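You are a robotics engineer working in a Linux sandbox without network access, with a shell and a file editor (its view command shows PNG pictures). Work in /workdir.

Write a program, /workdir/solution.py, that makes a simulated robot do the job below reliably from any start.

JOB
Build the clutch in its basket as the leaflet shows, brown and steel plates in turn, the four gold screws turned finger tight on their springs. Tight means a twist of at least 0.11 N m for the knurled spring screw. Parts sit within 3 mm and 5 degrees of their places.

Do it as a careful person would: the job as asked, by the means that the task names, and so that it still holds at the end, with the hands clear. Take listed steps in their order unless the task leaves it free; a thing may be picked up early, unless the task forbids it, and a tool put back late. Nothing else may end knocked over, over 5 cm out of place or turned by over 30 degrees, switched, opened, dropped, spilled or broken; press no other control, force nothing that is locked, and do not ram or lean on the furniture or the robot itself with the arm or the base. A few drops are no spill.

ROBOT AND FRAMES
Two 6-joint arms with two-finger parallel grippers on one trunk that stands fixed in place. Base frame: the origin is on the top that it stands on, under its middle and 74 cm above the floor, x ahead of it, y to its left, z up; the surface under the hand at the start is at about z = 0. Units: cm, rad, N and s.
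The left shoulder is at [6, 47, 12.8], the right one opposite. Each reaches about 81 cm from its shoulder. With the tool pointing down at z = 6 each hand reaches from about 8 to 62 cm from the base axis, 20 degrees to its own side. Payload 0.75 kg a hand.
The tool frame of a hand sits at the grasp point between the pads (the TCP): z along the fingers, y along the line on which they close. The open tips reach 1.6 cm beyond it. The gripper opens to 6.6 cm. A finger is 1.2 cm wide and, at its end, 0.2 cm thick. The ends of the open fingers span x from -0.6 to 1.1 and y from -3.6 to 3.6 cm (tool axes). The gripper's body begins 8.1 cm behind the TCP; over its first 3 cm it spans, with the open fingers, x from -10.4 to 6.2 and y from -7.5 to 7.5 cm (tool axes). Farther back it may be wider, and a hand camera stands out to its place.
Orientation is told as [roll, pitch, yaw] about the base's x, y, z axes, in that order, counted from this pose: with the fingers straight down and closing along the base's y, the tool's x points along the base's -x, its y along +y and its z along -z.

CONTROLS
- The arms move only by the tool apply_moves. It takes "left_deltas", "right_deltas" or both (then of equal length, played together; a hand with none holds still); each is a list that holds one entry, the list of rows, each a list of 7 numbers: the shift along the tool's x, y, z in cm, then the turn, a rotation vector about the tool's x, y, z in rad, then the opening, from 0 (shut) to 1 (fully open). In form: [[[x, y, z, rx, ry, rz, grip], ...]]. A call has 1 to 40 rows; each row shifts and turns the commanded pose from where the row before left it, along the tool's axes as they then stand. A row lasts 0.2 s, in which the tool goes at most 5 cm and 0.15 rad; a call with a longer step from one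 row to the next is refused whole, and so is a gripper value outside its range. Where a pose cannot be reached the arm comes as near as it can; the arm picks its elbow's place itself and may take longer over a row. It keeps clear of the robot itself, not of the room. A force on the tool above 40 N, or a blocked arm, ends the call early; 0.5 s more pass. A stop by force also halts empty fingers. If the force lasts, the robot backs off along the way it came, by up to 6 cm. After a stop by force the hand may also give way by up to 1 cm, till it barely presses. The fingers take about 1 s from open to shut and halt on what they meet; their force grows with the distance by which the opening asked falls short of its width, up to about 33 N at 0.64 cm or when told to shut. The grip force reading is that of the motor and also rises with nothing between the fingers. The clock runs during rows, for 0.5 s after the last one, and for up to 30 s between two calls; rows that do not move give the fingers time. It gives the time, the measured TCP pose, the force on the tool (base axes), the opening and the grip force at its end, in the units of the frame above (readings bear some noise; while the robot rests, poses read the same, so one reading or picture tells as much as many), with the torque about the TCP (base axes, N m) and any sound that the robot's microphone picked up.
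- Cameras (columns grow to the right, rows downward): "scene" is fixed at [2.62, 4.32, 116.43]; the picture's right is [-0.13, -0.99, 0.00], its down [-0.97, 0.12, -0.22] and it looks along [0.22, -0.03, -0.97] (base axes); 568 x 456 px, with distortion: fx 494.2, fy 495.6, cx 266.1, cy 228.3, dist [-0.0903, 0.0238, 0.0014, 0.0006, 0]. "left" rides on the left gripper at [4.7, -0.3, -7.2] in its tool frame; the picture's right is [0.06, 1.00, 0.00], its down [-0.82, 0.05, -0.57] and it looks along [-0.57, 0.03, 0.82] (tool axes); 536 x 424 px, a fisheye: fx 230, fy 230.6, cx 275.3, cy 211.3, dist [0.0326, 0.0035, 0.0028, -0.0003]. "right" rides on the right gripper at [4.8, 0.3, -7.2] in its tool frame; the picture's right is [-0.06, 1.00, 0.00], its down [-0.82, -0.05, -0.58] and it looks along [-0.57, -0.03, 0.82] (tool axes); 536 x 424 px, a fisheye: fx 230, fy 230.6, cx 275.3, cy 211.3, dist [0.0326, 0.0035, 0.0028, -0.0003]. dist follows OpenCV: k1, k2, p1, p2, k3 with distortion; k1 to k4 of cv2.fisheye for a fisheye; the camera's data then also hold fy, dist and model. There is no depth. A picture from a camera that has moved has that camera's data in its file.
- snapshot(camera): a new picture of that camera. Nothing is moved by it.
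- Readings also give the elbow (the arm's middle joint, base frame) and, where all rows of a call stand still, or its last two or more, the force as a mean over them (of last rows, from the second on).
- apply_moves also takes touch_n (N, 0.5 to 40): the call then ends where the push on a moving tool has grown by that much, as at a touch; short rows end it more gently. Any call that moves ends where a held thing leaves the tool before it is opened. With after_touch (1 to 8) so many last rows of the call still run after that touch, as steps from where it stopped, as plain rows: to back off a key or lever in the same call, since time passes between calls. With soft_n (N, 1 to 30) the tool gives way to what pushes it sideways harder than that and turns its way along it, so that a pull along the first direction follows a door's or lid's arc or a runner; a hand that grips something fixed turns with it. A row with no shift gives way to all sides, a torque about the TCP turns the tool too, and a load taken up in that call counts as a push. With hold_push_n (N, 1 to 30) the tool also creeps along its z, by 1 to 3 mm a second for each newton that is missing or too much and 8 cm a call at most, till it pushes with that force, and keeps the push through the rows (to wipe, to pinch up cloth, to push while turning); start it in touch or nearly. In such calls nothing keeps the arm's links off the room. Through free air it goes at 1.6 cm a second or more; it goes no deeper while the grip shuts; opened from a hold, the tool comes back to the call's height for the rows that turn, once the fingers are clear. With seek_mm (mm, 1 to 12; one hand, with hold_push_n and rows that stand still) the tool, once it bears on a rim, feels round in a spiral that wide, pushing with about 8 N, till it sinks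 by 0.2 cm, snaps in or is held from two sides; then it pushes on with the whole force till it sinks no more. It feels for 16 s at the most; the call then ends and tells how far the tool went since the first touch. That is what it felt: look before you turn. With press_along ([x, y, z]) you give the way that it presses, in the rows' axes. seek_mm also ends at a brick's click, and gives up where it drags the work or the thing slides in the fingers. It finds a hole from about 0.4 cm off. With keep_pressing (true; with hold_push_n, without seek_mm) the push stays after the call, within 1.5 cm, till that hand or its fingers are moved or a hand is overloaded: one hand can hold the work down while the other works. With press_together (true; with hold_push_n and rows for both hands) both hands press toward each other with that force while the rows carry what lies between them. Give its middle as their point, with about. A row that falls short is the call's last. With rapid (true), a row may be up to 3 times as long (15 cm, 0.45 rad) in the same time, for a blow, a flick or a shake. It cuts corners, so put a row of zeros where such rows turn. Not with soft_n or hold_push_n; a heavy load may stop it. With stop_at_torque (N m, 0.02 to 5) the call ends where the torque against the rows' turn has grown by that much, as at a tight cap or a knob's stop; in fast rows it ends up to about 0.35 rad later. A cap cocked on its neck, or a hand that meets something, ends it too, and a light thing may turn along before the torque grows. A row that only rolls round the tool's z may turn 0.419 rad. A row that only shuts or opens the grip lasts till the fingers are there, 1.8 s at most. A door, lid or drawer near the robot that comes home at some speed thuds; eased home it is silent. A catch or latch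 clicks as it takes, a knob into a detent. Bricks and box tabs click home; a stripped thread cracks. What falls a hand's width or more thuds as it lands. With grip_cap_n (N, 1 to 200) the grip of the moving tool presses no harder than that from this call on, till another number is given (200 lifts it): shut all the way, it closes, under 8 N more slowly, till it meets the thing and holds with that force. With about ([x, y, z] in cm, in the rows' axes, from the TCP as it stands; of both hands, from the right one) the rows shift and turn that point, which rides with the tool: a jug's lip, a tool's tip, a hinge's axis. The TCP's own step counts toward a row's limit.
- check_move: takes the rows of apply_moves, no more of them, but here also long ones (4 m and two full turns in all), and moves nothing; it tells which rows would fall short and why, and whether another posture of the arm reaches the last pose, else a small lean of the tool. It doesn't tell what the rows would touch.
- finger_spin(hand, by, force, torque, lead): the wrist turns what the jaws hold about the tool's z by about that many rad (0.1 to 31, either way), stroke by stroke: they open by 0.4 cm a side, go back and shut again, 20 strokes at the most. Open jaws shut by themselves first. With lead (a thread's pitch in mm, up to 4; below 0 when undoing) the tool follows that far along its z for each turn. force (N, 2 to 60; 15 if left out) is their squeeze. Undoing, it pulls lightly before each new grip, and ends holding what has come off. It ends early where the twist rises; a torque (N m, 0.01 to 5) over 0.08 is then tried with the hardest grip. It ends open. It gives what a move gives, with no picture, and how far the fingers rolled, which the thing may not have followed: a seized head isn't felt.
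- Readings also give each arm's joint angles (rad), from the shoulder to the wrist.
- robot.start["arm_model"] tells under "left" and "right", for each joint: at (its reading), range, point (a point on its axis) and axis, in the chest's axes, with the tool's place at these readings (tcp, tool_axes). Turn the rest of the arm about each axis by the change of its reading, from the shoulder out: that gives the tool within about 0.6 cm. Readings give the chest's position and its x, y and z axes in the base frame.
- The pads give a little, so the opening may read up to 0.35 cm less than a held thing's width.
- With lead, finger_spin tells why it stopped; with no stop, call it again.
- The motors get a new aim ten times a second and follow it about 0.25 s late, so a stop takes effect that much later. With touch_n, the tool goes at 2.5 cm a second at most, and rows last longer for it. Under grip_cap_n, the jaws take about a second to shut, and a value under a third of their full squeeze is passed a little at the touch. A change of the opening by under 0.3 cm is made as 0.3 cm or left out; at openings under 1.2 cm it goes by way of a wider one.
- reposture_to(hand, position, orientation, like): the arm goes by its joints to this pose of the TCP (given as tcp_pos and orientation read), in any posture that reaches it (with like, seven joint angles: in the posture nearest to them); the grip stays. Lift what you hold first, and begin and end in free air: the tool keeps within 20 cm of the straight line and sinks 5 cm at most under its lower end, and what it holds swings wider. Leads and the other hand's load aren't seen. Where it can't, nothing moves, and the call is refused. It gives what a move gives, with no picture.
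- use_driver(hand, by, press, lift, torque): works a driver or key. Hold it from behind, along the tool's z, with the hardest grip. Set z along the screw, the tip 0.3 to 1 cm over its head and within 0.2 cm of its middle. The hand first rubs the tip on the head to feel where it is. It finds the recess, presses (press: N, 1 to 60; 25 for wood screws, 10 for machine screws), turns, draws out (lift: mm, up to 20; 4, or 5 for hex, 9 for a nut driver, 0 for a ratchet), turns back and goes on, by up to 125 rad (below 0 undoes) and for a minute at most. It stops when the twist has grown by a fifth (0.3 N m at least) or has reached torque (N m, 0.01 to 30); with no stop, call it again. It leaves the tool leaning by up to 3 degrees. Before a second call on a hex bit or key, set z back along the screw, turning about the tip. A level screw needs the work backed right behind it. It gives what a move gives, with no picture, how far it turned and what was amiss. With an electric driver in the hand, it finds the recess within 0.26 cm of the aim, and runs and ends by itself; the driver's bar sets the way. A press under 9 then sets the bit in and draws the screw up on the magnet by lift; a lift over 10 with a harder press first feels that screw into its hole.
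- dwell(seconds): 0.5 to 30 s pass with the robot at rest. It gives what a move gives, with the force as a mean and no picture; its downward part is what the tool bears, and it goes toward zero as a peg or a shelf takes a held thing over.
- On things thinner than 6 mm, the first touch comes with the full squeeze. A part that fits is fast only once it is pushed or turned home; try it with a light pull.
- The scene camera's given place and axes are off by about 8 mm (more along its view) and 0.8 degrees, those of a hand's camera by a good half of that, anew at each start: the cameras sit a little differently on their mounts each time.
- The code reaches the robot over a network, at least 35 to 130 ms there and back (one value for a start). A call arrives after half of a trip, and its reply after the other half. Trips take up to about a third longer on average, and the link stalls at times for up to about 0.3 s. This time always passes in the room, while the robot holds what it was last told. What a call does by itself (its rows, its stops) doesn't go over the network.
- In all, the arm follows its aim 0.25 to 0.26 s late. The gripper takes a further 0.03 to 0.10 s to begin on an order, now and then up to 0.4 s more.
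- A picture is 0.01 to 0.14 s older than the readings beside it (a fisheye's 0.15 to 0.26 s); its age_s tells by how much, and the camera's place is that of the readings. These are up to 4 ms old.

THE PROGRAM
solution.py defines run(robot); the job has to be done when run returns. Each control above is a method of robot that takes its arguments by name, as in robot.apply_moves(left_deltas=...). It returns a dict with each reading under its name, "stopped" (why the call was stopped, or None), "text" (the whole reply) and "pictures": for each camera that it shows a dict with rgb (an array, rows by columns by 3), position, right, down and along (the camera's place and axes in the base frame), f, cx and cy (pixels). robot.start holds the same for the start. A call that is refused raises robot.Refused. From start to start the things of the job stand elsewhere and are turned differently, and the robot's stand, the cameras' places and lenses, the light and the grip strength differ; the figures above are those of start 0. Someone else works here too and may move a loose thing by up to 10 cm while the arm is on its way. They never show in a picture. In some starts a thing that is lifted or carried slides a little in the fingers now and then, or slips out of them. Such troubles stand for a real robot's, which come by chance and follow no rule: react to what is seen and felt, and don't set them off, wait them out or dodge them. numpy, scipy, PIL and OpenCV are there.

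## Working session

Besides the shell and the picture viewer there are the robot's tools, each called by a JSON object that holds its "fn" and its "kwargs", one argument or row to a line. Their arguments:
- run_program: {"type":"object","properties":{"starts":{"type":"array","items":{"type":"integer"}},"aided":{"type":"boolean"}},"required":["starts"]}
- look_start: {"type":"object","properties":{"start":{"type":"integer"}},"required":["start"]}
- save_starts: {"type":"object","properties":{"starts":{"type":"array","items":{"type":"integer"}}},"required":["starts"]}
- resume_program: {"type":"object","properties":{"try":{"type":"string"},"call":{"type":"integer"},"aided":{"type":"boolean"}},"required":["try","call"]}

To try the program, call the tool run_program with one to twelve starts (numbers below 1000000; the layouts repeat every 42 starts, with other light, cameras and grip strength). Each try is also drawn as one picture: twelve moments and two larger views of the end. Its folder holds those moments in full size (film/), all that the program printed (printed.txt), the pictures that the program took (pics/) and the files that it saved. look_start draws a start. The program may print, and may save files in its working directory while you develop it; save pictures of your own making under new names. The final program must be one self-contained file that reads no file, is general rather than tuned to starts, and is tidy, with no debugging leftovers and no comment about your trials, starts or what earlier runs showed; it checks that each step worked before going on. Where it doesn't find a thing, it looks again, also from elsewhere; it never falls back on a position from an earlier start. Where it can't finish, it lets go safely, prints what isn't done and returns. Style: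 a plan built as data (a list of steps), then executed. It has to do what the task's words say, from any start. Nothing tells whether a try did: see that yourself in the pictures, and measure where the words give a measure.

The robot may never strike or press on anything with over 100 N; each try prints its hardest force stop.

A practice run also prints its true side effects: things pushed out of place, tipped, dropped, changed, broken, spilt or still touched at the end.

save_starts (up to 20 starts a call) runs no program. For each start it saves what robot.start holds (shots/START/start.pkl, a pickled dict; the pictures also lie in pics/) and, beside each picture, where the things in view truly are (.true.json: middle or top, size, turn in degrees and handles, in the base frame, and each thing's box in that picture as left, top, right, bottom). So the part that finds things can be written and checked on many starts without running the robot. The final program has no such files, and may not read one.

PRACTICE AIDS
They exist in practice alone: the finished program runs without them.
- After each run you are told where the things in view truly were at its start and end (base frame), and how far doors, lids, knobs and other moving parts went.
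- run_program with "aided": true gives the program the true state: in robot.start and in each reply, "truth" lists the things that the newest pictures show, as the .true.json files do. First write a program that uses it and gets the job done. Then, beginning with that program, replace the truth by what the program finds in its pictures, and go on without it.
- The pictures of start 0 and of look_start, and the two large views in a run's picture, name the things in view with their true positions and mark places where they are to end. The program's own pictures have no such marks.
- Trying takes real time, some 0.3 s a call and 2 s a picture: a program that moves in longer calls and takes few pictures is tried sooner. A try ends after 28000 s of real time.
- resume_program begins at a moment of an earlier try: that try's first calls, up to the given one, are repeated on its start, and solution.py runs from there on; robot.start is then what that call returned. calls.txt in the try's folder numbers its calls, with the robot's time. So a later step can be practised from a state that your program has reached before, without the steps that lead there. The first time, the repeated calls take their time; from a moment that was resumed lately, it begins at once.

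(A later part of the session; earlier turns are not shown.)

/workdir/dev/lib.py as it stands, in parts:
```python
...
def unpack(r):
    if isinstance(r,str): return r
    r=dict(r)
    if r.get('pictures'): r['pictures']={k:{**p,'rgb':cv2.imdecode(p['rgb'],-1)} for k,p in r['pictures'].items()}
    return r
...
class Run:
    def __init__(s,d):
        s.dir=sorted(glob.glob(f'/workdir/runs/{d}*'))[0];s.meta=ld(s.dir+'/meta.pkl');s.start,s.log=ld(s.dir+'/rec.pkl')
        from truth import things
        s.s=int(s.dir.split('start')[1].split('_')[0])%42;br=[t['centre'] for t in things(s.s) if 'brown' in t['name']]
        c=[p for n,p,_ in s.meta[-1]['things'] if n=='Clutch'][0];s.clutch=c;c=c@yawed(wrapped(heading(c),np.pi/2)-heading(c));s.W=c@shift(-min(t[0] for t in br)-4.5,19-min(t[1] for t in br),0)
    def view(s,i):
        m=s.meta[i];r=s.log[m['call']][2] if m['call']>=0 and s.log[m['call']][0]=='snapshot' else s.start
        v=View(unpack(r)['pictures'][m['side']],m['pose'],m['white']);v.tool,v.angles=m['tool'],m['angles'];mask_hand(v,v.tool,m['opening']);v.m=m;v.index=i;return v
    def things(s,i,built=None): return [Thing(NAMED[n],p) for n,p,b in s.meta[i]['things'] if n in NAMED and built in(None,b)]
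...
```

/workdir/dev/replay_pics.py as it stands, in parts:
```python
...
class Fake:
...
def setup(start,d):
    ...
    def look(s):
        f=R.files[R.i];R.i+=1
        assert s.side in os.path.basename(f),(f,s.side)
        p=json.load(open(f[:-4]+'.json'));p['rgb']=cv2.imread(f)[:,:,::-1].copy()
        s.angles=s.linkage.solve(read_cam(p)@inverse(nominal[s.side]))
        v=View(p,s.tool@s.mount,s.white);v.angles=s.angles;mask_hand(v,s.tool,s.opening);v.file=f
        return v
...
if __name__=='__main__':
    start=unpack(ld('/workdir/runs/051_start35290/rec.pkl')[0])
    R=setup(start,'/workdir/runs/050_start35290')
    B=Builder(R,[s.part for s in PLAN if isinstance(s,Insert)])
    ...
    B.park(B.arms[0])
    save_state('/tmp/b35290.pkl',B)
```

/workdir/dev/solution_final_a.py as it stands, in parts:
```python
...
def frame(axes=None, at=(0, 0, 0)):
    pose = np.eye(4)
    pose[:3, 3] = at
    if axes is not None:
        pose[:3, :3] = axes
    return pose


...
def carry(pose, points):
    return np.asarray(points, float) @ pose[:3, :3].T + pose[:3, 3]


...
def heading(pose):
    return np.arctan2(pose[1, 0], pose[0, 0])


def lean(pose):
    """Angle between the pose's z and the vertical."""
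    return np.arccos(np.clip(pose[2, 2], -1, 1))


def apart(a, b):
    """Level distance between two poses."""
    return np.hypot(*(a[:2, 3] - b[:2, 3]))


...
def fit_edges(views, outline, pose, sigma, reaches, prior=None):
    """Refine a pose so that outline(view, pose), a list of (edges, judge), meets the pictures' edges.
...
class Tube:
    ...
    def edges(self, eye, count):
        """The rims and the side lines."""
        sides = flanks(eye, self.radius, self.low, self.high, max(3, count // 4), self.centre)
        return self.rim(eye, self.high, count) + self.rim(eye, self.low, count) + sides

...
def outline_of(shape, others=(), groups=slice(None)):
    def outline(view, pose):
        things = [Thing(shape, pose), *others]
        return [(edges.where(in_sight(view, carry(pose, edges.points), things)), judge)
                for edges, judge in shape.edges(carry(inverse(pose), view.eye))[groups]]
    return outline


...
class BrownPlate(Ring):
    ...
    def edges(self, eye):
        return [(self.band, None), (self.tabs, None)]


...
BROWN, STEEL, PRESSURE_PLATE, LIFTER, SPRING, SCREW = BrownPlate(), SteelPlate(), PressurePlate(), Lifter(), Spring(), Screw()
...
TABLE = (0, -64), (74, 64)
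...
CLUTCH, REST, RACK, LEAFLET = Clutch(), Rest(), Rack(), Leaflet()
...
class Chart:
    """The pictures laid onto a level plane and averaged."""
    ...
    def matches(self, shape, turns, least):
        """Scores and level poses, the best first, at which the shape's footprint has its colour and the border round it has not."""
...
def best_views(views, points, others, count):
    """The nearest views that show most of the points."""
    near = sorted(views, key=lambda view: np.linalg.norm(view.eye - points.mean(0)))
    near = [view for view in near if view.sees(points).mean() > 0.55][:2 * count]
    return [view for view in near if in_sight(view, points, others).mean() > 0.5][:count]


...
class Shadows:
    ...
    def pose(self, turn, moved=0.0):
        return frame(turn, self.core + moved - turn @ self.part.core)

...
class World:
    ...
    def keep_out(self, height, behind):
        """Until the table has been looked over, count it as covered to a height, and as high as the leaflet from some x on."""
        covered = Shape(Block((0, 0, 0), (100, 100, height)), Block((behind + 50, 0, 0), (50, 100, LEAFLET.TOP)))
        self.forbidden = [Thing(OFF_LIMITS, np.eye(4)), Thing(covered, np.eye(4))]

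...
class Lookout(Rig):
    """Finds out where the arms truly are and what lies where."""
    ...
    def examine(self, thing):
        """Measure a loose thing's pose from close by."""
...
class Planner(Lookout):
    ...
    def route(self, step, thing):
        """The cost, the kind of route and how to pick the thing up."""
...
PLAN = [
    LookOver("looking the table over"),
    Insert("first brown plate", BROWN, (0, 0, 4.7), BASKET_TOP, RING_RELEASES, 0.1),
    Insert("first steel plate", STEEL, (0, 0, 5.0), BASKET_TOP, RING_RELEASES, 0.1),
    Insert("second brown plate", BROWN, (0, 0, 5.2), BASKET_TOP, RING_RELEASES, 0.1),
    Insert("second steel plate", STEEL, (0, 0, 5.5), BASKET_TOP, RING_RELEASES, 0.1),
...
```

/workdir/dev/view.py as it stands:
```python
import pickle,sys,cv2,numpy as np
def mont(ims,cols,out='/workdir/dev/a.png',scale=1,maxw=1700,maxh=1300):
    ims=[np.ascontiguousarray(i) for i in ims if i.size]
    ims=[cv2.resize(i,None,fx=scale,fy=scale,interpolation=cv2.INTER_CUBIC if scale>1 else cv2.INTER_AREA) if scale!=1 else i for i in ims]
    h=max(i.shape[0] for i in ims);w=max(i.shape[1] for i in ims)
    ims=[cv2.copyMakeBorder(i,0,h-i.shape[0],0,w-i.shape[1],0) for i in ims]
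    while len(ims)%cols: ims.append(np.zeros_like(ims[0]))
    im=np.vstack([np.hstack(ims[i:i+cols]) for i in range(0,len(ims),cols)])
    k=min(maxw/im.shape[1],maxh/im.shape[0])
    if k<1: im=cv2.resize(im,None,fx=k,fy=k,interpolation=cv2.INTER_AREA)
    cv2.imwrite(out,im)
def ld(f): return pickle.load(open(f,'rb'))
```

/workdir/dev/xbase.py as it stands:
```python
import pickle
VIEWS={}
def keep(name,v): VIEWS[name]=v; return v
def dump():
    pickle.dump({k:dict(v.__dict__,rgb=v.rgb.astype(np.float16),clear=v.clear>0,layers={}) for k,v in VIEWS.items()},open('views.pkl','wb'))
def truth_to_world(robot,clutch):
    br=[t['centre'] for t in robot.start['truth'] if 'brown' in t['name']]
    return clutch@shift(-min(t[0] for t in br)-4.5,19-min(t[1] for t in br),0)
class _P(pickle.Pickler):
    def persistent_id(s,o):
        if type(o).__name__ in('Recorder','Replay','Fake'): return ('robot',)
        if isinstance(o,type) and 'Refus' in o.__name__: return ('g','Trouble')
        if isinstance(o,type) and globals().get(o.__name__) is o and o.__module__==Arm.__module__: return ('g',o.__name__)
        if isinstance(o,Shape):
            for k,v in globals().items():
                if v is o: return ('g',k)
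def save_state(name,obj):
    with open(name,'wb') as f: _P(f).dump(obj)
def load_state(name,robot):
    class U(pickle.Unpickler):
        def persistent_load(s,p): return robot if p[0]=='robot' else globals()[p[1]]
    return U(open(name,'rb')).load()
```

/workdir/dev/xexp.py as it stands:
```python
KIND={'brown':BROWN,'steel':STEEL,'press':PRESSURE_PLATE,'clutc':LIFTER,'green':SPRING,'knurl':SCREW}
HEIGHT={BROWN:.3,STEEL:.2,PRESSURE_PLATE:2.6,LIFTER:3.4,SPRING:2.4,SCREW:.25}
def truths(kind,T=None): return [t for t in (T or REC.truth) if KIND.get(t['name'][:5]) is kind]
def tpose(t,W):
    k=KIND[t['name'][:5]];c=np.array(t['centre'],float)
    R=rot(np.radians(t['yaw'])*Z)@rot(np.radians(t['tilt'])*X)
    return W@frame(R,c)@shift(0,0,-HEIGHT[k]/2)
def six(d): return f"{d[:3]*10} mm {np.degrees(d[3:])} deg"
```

```bash
cd /workdir/dev; cat > t43.py <<'E'
from replay_pics import *
start=unpack(ld('/workdir/runs/051_start35290/rec.pkl')[0])
R=setup(start,'/workdir/runs/050_start35290')
B=load_state('/tmp/b35290.pkl',R)
R.i=[os.path.basename(f) for f in R.files].index('151_left.png')
B2=load_state(glob.glob('/workdir/runs/051_start35290/state01*')[0],R)
for t in B2.world.things+B2.world.forbidden: print(getattr(t.shape,'name',type(t.shape).__name__),t.pose[:3,3],round(np.degrees(heading(t.pose))),round(np.degrees(lean(t.pose))))
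for a in B2.arms: print(a.side,a.errors,a.mount[:3,3])
step=PLAN[1]
th=[t for t in B.world.loose if t.shape is BROWN]
t=min(th,key=lambda t:apart(t.pose,B.world.clutch.pose))
B.examine(t);print(t.pose)
print(B.route(step,t))
print(len(R.files)-R.i,[os.path.basename(f) for f in R.files[R.i:]])
E
python t43.py; sed -n 120,240p ../runs/050_start35290/calls.txt | tr '\n' ';'
```

```text
Clutch [27.659  5.355  0.   ] 1 0
Shape [0. 0. 0.] 0 0
Shape [  6.01 -47.     0.  ] 0 0
Shape [ 6.01 47.    0.  ] 0 0
Leaflet [52.924 -2.184  0.   ] 0 0
Rest [ 23.409 -29.676   0.   ] 1 0
Rest [ 23.309 -13.662   0.   ] 0 0
Rest [22.957 24.235  0.   ] 0 0
Rest [38.971 24.42   0.   ] 1 0
Rest [22.961 40.275  0.   ] 0 0
Rack [ 42.453 -21.435   0.   ] 1 0
pressure plate [42.391 45.531 -0.038] 52 0
brown plate [38.957 24.45   1.323] 1 0
brown plate [22.957 24.255  1.338] 0 0
brown plate [22.909 40.238  1.181] 0 1
steel plate [ 14.9   -31.717   0.162] 30 2
steel plate [ 28.932 -10.168   0.853] 1 9
spring [45.2  4.8  0.1] 0 0
spring [ 48.285 -25.6    -0.07 ] 0 0
spring [46.2 -1.   0.1] 0 0
spring [11.885  0.4    0.1  ] 0 0
screw [44.331 -9.723  1.786] 119 162
screw [  6.6  -31.23   1.75] 180 180
screw [ 47.23 -30.2    1.75] 180 180
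screw [ 47.43 -39.03   1.75] 180 180
lifter [40.485 -0.685  0.165] 0 0
Shape [0. 0. 0.] 0 0
right [ 0.036 -0.008 -0.002 -0.091 -0.002 -0.037  0.066  0.589  0.114 -0.004  0.01   0.002 -0.056  0.033  0.015 -0.002 -0.001 -0.   ] [ 4.175  0.493 -6.888]
left [-0.    -0.005  0.009 -0.03   0.025  0.028  0.    -0.     0.167  0.001  0.003  0.    -0.     0.017  0.029  0.003 -0.001 -0.   ] [ 4.558 -0.182 -6.91 ]
[[ 1.    -0.004 -0.004 23.023]
 [ 0.004  1.     0.001 24.262]
 [ 0.004 -0.001  1.     1.338]
 [ 0.     0.     0.     1.   ]]
(np.float64(0.9359783607938638), <bound method Planner.direct of <lib.Builder object at 0x7f523bf21fd0>>, Take(arm=<lib.Arm object at 0x7f523bf32d50>, grip=Grip(pose=array([[-0.   , -1.   ,  0.   ,  5.315],
       [-1.   ,  0.   ,  0.   ,  0.32 ],
       [ 0.   ,  0.   , -1.   ,  1.46 ],
       [ 0.   ,  0.   ,  0.   ,  1.   ]]), width=1.9699999999999998, cost=0.0, upper=True, on_table=False), pose=array([[-1.   ,  0.   ,  0.   ,  0.32 ],
       [ 0.   ,  1.   ,  0.   , -5.315],
       [ 0.   ,  0.   , -1.   ,  1.46 ],
       [ 0.   ,  0.   ,  0.   ,  1.   ]]), opening=3.57))
24 ['161_left.png', '165_left.png', '170_left.png', '174_left.png', '180_left.png', '183_left.png', '189_left.png', '192_left.png', '198_left.png', '201_left.png', '207_left.png', '210_left.png', '216_left.png', '219_left.png', '224_left.png', '228_left.png', '233_left.png', '237_left.png', '243_left.png', '247_left.png', '252_left.png', '256_left.png', '261_left.png', '265_left.png']
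120 173.2 s reposture_to;121 175.0 s apply_moves;122 175.0 s snapshot;123 193.5 s reposture_to;124 199.9 s apply_moves;125 200.9 s reposture_to;126 203.9 s apply_moves;127 203.9 s snapshot;128 204.8 s reposture_to;129 208.6 s apply_moves;130 208.7 s snapshot;131 215.6 s reposture_to;132 216.7 s apply_moves;133 217.5 s reposture_to;134 218.7 s apply_moves;135 223.2 s apply_moves;136 223.3 s snapshot;137 224.1 s reposture_to;138 228.0 s apply_moves;139 228.1 s snapshot;140 234.5 s apply_moves;141 235.3 s reposture_to;142 236.5 s apply_moves;143 238.9 s apply_moves;144 238.9 s snapshot;145 239.7 s reposture_to;146 246.3 s apply_moves;147 246.4 s snapshot;148 254.0 s apply_moves;149 254.8 s reposture_to;150 256.0 s apply_moves;151 261.6 s apply_moves;152 261.7 s snapshot;153 262.5 s reposture_to;154 266.2 s apply_moves;155 266.3 s snapshot;156 273.0 s apply_moves;157 273.8 s reposture_to;158 274.9 s apply_moves;159 279.7 s apply_moves;160 279.8 s snapshot;161 280.6 s reposture_to;162 283.7 s apply_moves;163 283.8 s snapshot;164 290.5 s apply_moves;165 291.3 s reposture_to;166 292.5 s apply_moves;167 295.2 s apply_moves;168 295.3 s snapshot;169 296.1 s reposture_to;170 300.9 s apply_moves;171 300.9 s snapshot;172 308.1 s apply_moves;173 308.9 s reposture_to;174 310.1 s apply_moves;175 314.2 s apply_moves;176 314.2 s snapshot;177 315.0 s reposture_to;178 320.0 s apply_moves;179 320.1 s snapshot;180 326.8 s apply_moves;181 327.6 s reposture_to;182 328.8 s apply_moves;183 331.6 s apply_moves;184 331.6 s snapshot;185 332.4 s reposture_to;186 336.4 s apply_moves;187 336.5 s snapshot;188 343.5 s apply_moves;189 344.3 s reposture_to;190 345.4 s apply_moves;191 347.8 s apply_moves;192 347.9 s snapshot;193 348.6 s reposture_to;194 354.2 s apply_moves;195 354.3 s snapshot;196 361.8 s apply_moves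;197 362.6 s reposture_to;198 363.7 s apply_moves;199 369.4 s apply_moves;200 369.5 s snapshot;201 370.3 s reposture_to;202 373.0 s apply_moves;203 373.1 s snapshot;204 379.5 s apply_moves;205 380.3 s reposture_to;206 381.4 s apply_moves;207 390.3 s apply_moves;208 391.9 s apply_moves;209 391.9 s snapshot;210 392.8 s reposture_to;211 400.4 s apply_moves;212 400.4 s snapshot;213 407.1 s apply_moves;214 407.9 s reposture_to;215 409.1 s apply_moves;216 412.9 s apply_moves;217 412.9 s snapshot;218 413.8 s reposture_to;219 418.5 s apply_moves;220 418.6 s snapshot;221 425.7 s apply_moves;222 426.5 s reposture_to;223 427.6 s apply_moves;224 435.3 s apply_moves;225 435.4 s snapshot;226 436.2 s reposture_to;227 444.1 s apply_moves;228 444.2 s snapshot;229 450.7 s reposture_to;230 456.1 s apply_moves;
```

```bash
cd /workdir/dev; cat > t44.py <<'E'
from replay_pics import *
start=unpack(ld('/workdir/runs/051_start35290/rec.pkl')[0])
R=setup(start,'/workdir/runs/050_start35290')
for hyp in (0,1):
    B=load_state('/tmp/b35290.pkl',R)
    R.i=[os.path.basename(f) for f in R.files].index('151_left.png')
    if hyp:
        B.world.keep_out(8,B.world.clutch.pose[0,3]+20);B.world.fixtures=[f for f in B.world.fixtures if f.shape is not LEAFLET]
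    th=[t for t in B.world.loose if t.shape is BROWN]
    t=min(th,key=lambda t:apart(t.pose,B.world.clutch.pose))
    lf=Lookout.look_from
    def look_from(s,arm,angles):
        v=lf(s,arm,angles);print('  planned',angles,'actual',v.angles);return v
    Lookout.look_from=look_from
    print('hyp',hyp);B.examine(t);t0=time.time();print(B.route(PLAN[1],t)[0],time.time()-t0)
    Lookout.look_from=lf
E
python t44.py
cat > t45.py <<'E'
from replay_pics import *
start=unpack(ld('/workdir/runs/051_start35290/rec.pkl')[0])
R=setup(start,'/workdir/runs/050_start35290')
B=load_state('/tmp/b35290.pkl',R)
names=[os.path.basename(f) for f in R.files]
views=[]
for a,b in (('040_left.png','075_left.png'),('111_right.png','144_right.png')):
    R.i=names.index(a)
    while R.i<=names.index(b): views.append(B.arms['left' in a].look())
chart=Chart(views,*TABLE,0.3)
others=[B.world.clutch]+B.world.fixtures[:3]
for sc,guess in chart.matches(LEAFLET,LEAFLET.turns,0.12)[:8]:
    pose = frame(guess[:3, :3], guess[:3, 3] * [1, 1, 0])
    chosen = best_views(views, carry(pose, LEAFLET.edges(Z)[0][0].points), [], 4)
    f=fit_edges(chosen, outline_of(LEAFLET, others), pose, [1, 1, 0.1, 0.005, 0.005, 0.1], LEAFLET.reaches)
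    print(round(sc,2),pose[:2,3],round(np.degrees(heading(pose))),[os.path.basename(v.file) for v in chosen],f.pose[:2,3],round(f.support,2),f.count)
E
python t45.py
```

```text
hyp 0
  planned [ 0.925 -0.652  2.389  0.027  0.976 -0.03 ] actual [ 0.927 -0.652  2.371  0.026  0.989 -0.027]
  planned [ 1.343 -0.129  1.974 -0.339  1.445  2.03 ] actual [ 1.346 -0.128  1.973 -0.339  1.446  2.031]
0.9359783607938638 0.8314433097839355
hyp 1
  planned [ 0.925 -0.652  2.389  0.027  0.976 -0.03 ] actual [ 0.927 -0.652  2.371  0.026  0.989 -0.027]
  planned [ 1.343 -0.129  1.974 -0.339  1.445  2.03 ] actual [ 1.346 -0.128  1.973 -0.339  1.446  2.031]
inf 5.063665151596069
0.96 [52.8 -2.2] 0 ['117_right.png', '047_left.png', '068_left.png', '121_right.png'] [52.903 -2.251] 0.59 293
0.88 [73.2 63.8] 0 ['061_left.png', '050_left.png', '117_right.png'] [73.272 63.801] 0.41 206
0.87 [73.2 50.4] 0 ['061_left.png', '050_left.png', '117_right.png'] [73.455 49.561] 0.46 221
0.33 [22.2  3.8] 3 ['138_right.png', '040_left.png', '064_left.png', '114_right.png'] [23.043  4.706] 0.09 165
0.33 [61. -5.] 28 ['117_right.png', '047_left.png', '043_left.png', '040_left.png'] [58.591 -6.738] 0.05 244
0.33 [ 73.6 -46.6] 0 ['124_right.png', '128_right.png', '047_left.png', '068_left.png'] [ 74.076 -46.556] 0.26 287
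0.32 [22.4 -0.6] 3 ['138_right.png', '072_left.png', '043_left.png', '064_left.png'] [23.447 -1.523] 0.09 140
0.3 [ 73.2 -64. ] -3 ['124_right.png', '128_right.png', '047_left.png', '068_left.png'] [ 73.993 -64.04 ] 0.13 282
```

```bash
cd /workdir/dev; ls -d ../runs/0[2-5]*/ | wc -l; ls ../runs/*/rec.pkl | wc -l; for f in ../runs/0[3-5]*/log.txt; do grep -m1 -o "fixtures .*" $f; done | sort | uniq -c; cat > t46.py <<'E'
from lib import *
import os
for d in sorted(glob.glob('/workdir/runs/0[3-5]*/'))[int(sys.argv[1])::2]:
    try:
        if not (os.path.exists(d+'rec.pkl') and os.path.exists(d+'meta.pkl')): continue
        L=open(d+'log.txt').read()
        if 'looking the table over' not in L: continue
        last=int(L.split('] loose')[0].split(' v')[-1])
        r=Run(os.path.basename(d[:-1]))
    except Exception as e: print(d,e);continue
    # survey views: those after the white balance changed, leaving out the first of each arm
    idx=[i for i in range(last+1) if not np.allclose(r.meta[i]['white'],1)]
    idx=[i for i in idx if i-1 in idx and r.meta[i-1]['side']==r.meta[i]['side']]
    views=[r.view(i) for i in idx]
    th=r.things(last+1);others=[t for t in th if t.shape is CLUTCH]
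    out=[]
    for shape,z in ((LEAFLET,0.3),(REST,1.3),(RACK,2.2)):
        chart=Chart(views,*TABLE,z);res=[]
        for sc,guess in chart.matches(shape,shape.turns,0.12)[:3*shape.most]:
            pose = frame(guess[:3, :3], guess[:3, 3] * [1, 1, 0])
            chosen = best_views(views, carry(pose, shape.edges(Z)[0][0].points), [], 4)
            f=fit_edges(chosen, outline_of(shape, others), pose, [1, 1, 0.1, 0.005, 0.005, 0.1], shape.reaches)
            res.append((f.support,f.count,f.pose,sc))
        res.sort(key=lambda x:-x[0])
        keep=[]
        for x in res:
            if all(apart(x[2],k[2])>5 for k in keep): keep.append(x)
        if shape is LEAFLET: out.append(' '.join(f'{s:.2f}@{p[0,3]:.0f},{p[1,3]:.0f}({sc:.2f})' for s,n,p,sc in keep))
        else: out.append(' '.join(f'{s:.2f}' for s,n,p,sc in keep[:shape.most+1]))
        others+=[t for t in th if t.shape is shape]
    print(os.path.basename(d[:-1]),len(views),' | '.join(out),flush=True)
E
(timeout 550 python t46.py 0 > /tmp/f0.txt 2>&1 &) ; timeout 550 python t46.py 1 > /tmp/f1.txt 2>&1; sleep 10; cat /tmp/f0.txt /tmp/f1.txt | sort
```

```text
132
116
     82 fixtures ['Leaflet', 'Rest', 'Rest', 'Rest', 'Rest', 'Rest', 'Rack']
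038_start2100 22 0.83@55,-10(0.92) 0.10@24,-18(0.34) 0.06@60,-16(0.40) | 0.90 0.88 0.87 0.86 0.85 0.58 | 0.98 0.40
038_start2143 22 0.81@52,3(0.93) 0.49@73,-42(0.85) 0.33@73,-63(0.87) | 0.85 0.83 0.83 0.83 0.77 0.64 | 0.95 0.43
038_start2186 22 0.71@56,-3(0.93) 0.08@61,-7(0.35) 0.08@46,10(0.35) | 0.90 0.88 0.88 0.86 0.78 0.53 | 0.94 0.49
038_start2273 22 0.69@53,-1(0.94) 0.19@62,-25(0.35) 0.08@60,-7(0.38) | 0.89 0.88 0.86 0.84 0.83 0.62 | 0.87 0.28
038_start2316 22 0.83@57,0(0.96) 0.07@64,-5(0.32) 0.06@69,-9(0.32) | 0.90 0.90 0.87 0.86 0.85 0.56 | 0.98 0.27
038_start2359 22 0.88@49,6(0.94) 0.41@71,-42(0.83) 0.00@71,-59(0.84) | 1.00 0.87 0.79 0.79 0.77 0.62 | 0.97 0.28
040_start174571 22 0.75@57,-1(0.95) 0.06@71,-13(0.34) 0.03@73,18(0.33) | 0.91 0.88 0.86 0.86 0.80 0.51 | 0.98 0.27
040_start45 22 0.83@51,17(0.94) 0.57@74,-37(0.68) 0.40@53,31(0.66) | 0.89 0.87 0.87 0.85 0.83 0.49 | 0.98 0.23
040_start60 22 0.82@50,-13(0.92) 0.49@72,37(0.85) 0.42@74,-58(0.48) | 0.92 0.89 0.89 0.86 0.85 0.73 | 0.96 0.42
040_start61 22 0.68@57,-1(0.95) 0.40@43,64(0.46) 0.17@43,55(0.43) | 0.99 0.88 0.87 0.85 0.82 0.58 | 0.97 0.27
040_start70 22 0.84@53,0(0.94) 0.15@24,-12(0.36) | 0.88 0.84 0.81 0.76 0.75 0.60 | 0.97 0.43
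040_start81 22 0.76@55,-2(0.95) 0.09@66,-12(0.35) 0.09@45,13(0.38) | 0.89 0.89 0.89 0.88 0.84 0.60 | 0.96 0.40
043_start308488 22 0.83@57,2(0.94) 0.12@19,-32(0.32) 0.12@72,-10(0.32) | 0.93 0.90 0.87 0.86 0.85 0.63 | 1.00 0.30
043_start68310 22 0.79@50,-13(0.92) 0.57@72,38(0.85) 0.41@74,-58(0.64) | 0.96 0.88 0.87 0.85 0.84 0.64 | 0.98 0.20
044_start5001 22 0.78@51,17(0.93) 0.46@53,31(0.65) 0.25@74,-34(0.69) | 0.86 0.85 0.85 0.83 0.78 0.54 | 0.98 0.51
044_start5002 22 0.80@57,-2(0.94) 0.36@56,18(0.58) 0.05@64,-10(0.33) | 0.86 0.86 0.85 0.84 0.84 0.45 | 0.97 0.33
044_start5004 22 0.73@57,0(0.95) 0.06@63,-4(0.36) 0.02@70,18(0.31) | 0.90 0.88 0.88 0.86 0.79 0.57 | 0.84 0.35
044_start5009 22 0.58@58,4(0.95) 0.06@73,-6(0.34) 0.06@28,-0(0.31) | 0.87 0.83 0.78 0.70 0.68 0.66 | 0.98 0.30
044_start5011 22 0.62@50,-3(0.95) 0.37@73,46(0.81) 0.16@74,41(0.81) | 0.91 0.89 0.86 0.83 0.78 0.57 | 0.98 0.36
044_start5017 22 0.65@57,-1(0.95) 0.06@73,-18(0.32) 0.04@74,17(0.33) | 0.95 0.87 0.86 0.82 0.80 0.58 | 0.99 0.28
046_start5001 22 0.80@51,17(0.94) 0.47@53,31(0.65) 0.42@74,-34(0.71) | 0.88 0.87 0.85 0.85 0.84 0.49 | 0.96 0.50
046_start5004 22 0.73@57,0(0.95) 0.06@63,-5(0.36) 0.03@70,18(0.31) | 0.89 0.88 0.87 0.85 0.85 0.57 | 0.95 0.30
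046_start5009 22 0.72@58,4(0.95) 0.07@73,-6(0.34) 0.05@71,24(0.29) | 0.89 0.87 0.87 0.77 0.76 0.60 | 0.97 0.42
046_start5011 22 0.72@50,-3(0.95) 0.45@49,16(0.67) 0.27@74,64(0.81) | 0.90 0.89 0.88 0.87 0.85 0.58 | 1.00 0.28
046_start5017 22 0.60@57,-1(0.95) 0.07@71,-12(0.33) 0.03@73,17(0.33) | 0.97 0.88 0.84 0.81 0.78 0.54 | 0.99 0.26
046_start5019 22 0.76@55,-11(0.94) 0.13@26,-4(0.32) 0.04@61,-15(0.36) | 0.90 0.88 0.87 0.87 0.81 0.57 | 0.91 0.30
047_start29404 22 0.60@57,-2(0.95) 0.10@55,18(0.58) 0.06@71,-14(0.35) | 0.89 0.86 0.85 0.85 0.84 0.46 | 0.97 0.33
047_start29703 22 0.87@58,1(0.94) 0.11@12,36(0.31) 0.09@69,-7(0.34) | 0.91 0.89 0.89 0.86 0.84 0.77 | 0.96 0.26
047_start30002 22 0.71@56,-4(0.93) 0.09@53,24(0.38) 0.09@67,-15(0.36) | 0.88 0.88 0.87 0.81 0.71 0.71 | 0.95 0.39
047_start30299 22 0.82@53,-8(0.93) 0.13@54,17(0.53) 0.06@59,-11(0.34) | 0.94 0.88 0.86 0.86 0.85 0.61 | 0.97 0.40
047_start30598 22 0.79@57,-2(0.95) 0.08@54,23(0.44) 0.05@64,-6(0.37) | 0.89 0.87 0.86 0.84 0.83 0.60 | 0.94 0.18
047_start30893 22 0.79@48,15(0.91) 0.44@73,-38(0.84) 0.30@73,64(0.81) | 0.88 0.88 0.86 0.85 0.83 0.48 | 0.98 0.48
048_start31188 22 0.79@50,-12(0.91) 0.40@72,56(0.88) 0.30@73,-61(0.75) | 0.86 0.86 0.86 0.85 0.83 0.52 | 0.94 0.27
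048_start31483 22 0.76@54,12(0.94) 0.12@72,36(0.34) 0.08@21,0(0.28) | 0.91 0.88 0.87 0.85 0.84 0.53 | 0.98 0.42
048_start31778 22 0.72@52,6(0.94) 0.36@53,23(0.68) 0.10@20,-14(0.33) | 0.89 0.86 0.83 0.82 0.81 0.59 | 0.94 0.35
048_start32077 22 0.68@57,-9(0.94) 0.10@63,-11(0.40) 0.06@74,-26(0.33) | 0.93 0.90 0.89 0.87 0.85 0.76 | 0.99 0.41
048_start32372 22 0.81@53,-2(0.94) 0.07@11,-34(0.30) | 0.99 0.89 0.88 0.88 0.87 0.62 | 0.96 0.29
048_start32668 22 0.77@53,4(0.93) 0.41@74,64(0.43) 0.40@74,59(0.42) | 0.88 0.87 0.85 0.84 0.78 0.60 | 0.97 0.27
049_start32964 22 0.75@53,5(0.94) 0.08@73,31(0.33) 0.05@63,28(0.32) | 0.87 0.85 0.84 0.83 0.76 0.60 | 0.95 0.39
049_start33260 22 0.81@53,4(0.92) 0.39@74,-51(0.39) 0.37@53,24(0.58) | 0.92 0.88 0.87 0.87 0.86 0.73 | 0.96 0.42
049_start33557 22 0.75@52,7(0.92) 0.38@53,22(0.77) 0.09@23,3(0.32) | 0.90 0.89 0.88 0.84 0.82 0.54 | 0.96 0.27
049_start33810 22 0.84@55,-10(0.92) 0.15@24,-18(0.34) 0.07@61,-15(0.37) | 0.88 0.87 0.86 0.86 0.85 0.58 | 0.98 0.29
049_start34105 22 0.74@52,3(0.94) 0.32@73,-64(0.87) 0.04@72,28(0.35) | 0.88 0.87 0.87 0.84 0.79 0.55 | 0.99 0.22
049_start34400 22 0.82@56,-4(0.94) 0.08@66,-15(0.35) 0.06@63,-10(0.36) | 0.90 0.89 0.88 0.87 0.74 0.55 | 0.97 0.34
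051_start35290 22 0.69@53,-2(0.96) 0.51@74,50(0.88) 0.41@73,64(0.88) | 0.99 0.94 0.88 0.86 0.80 0.78 | 0.92 0.28
```

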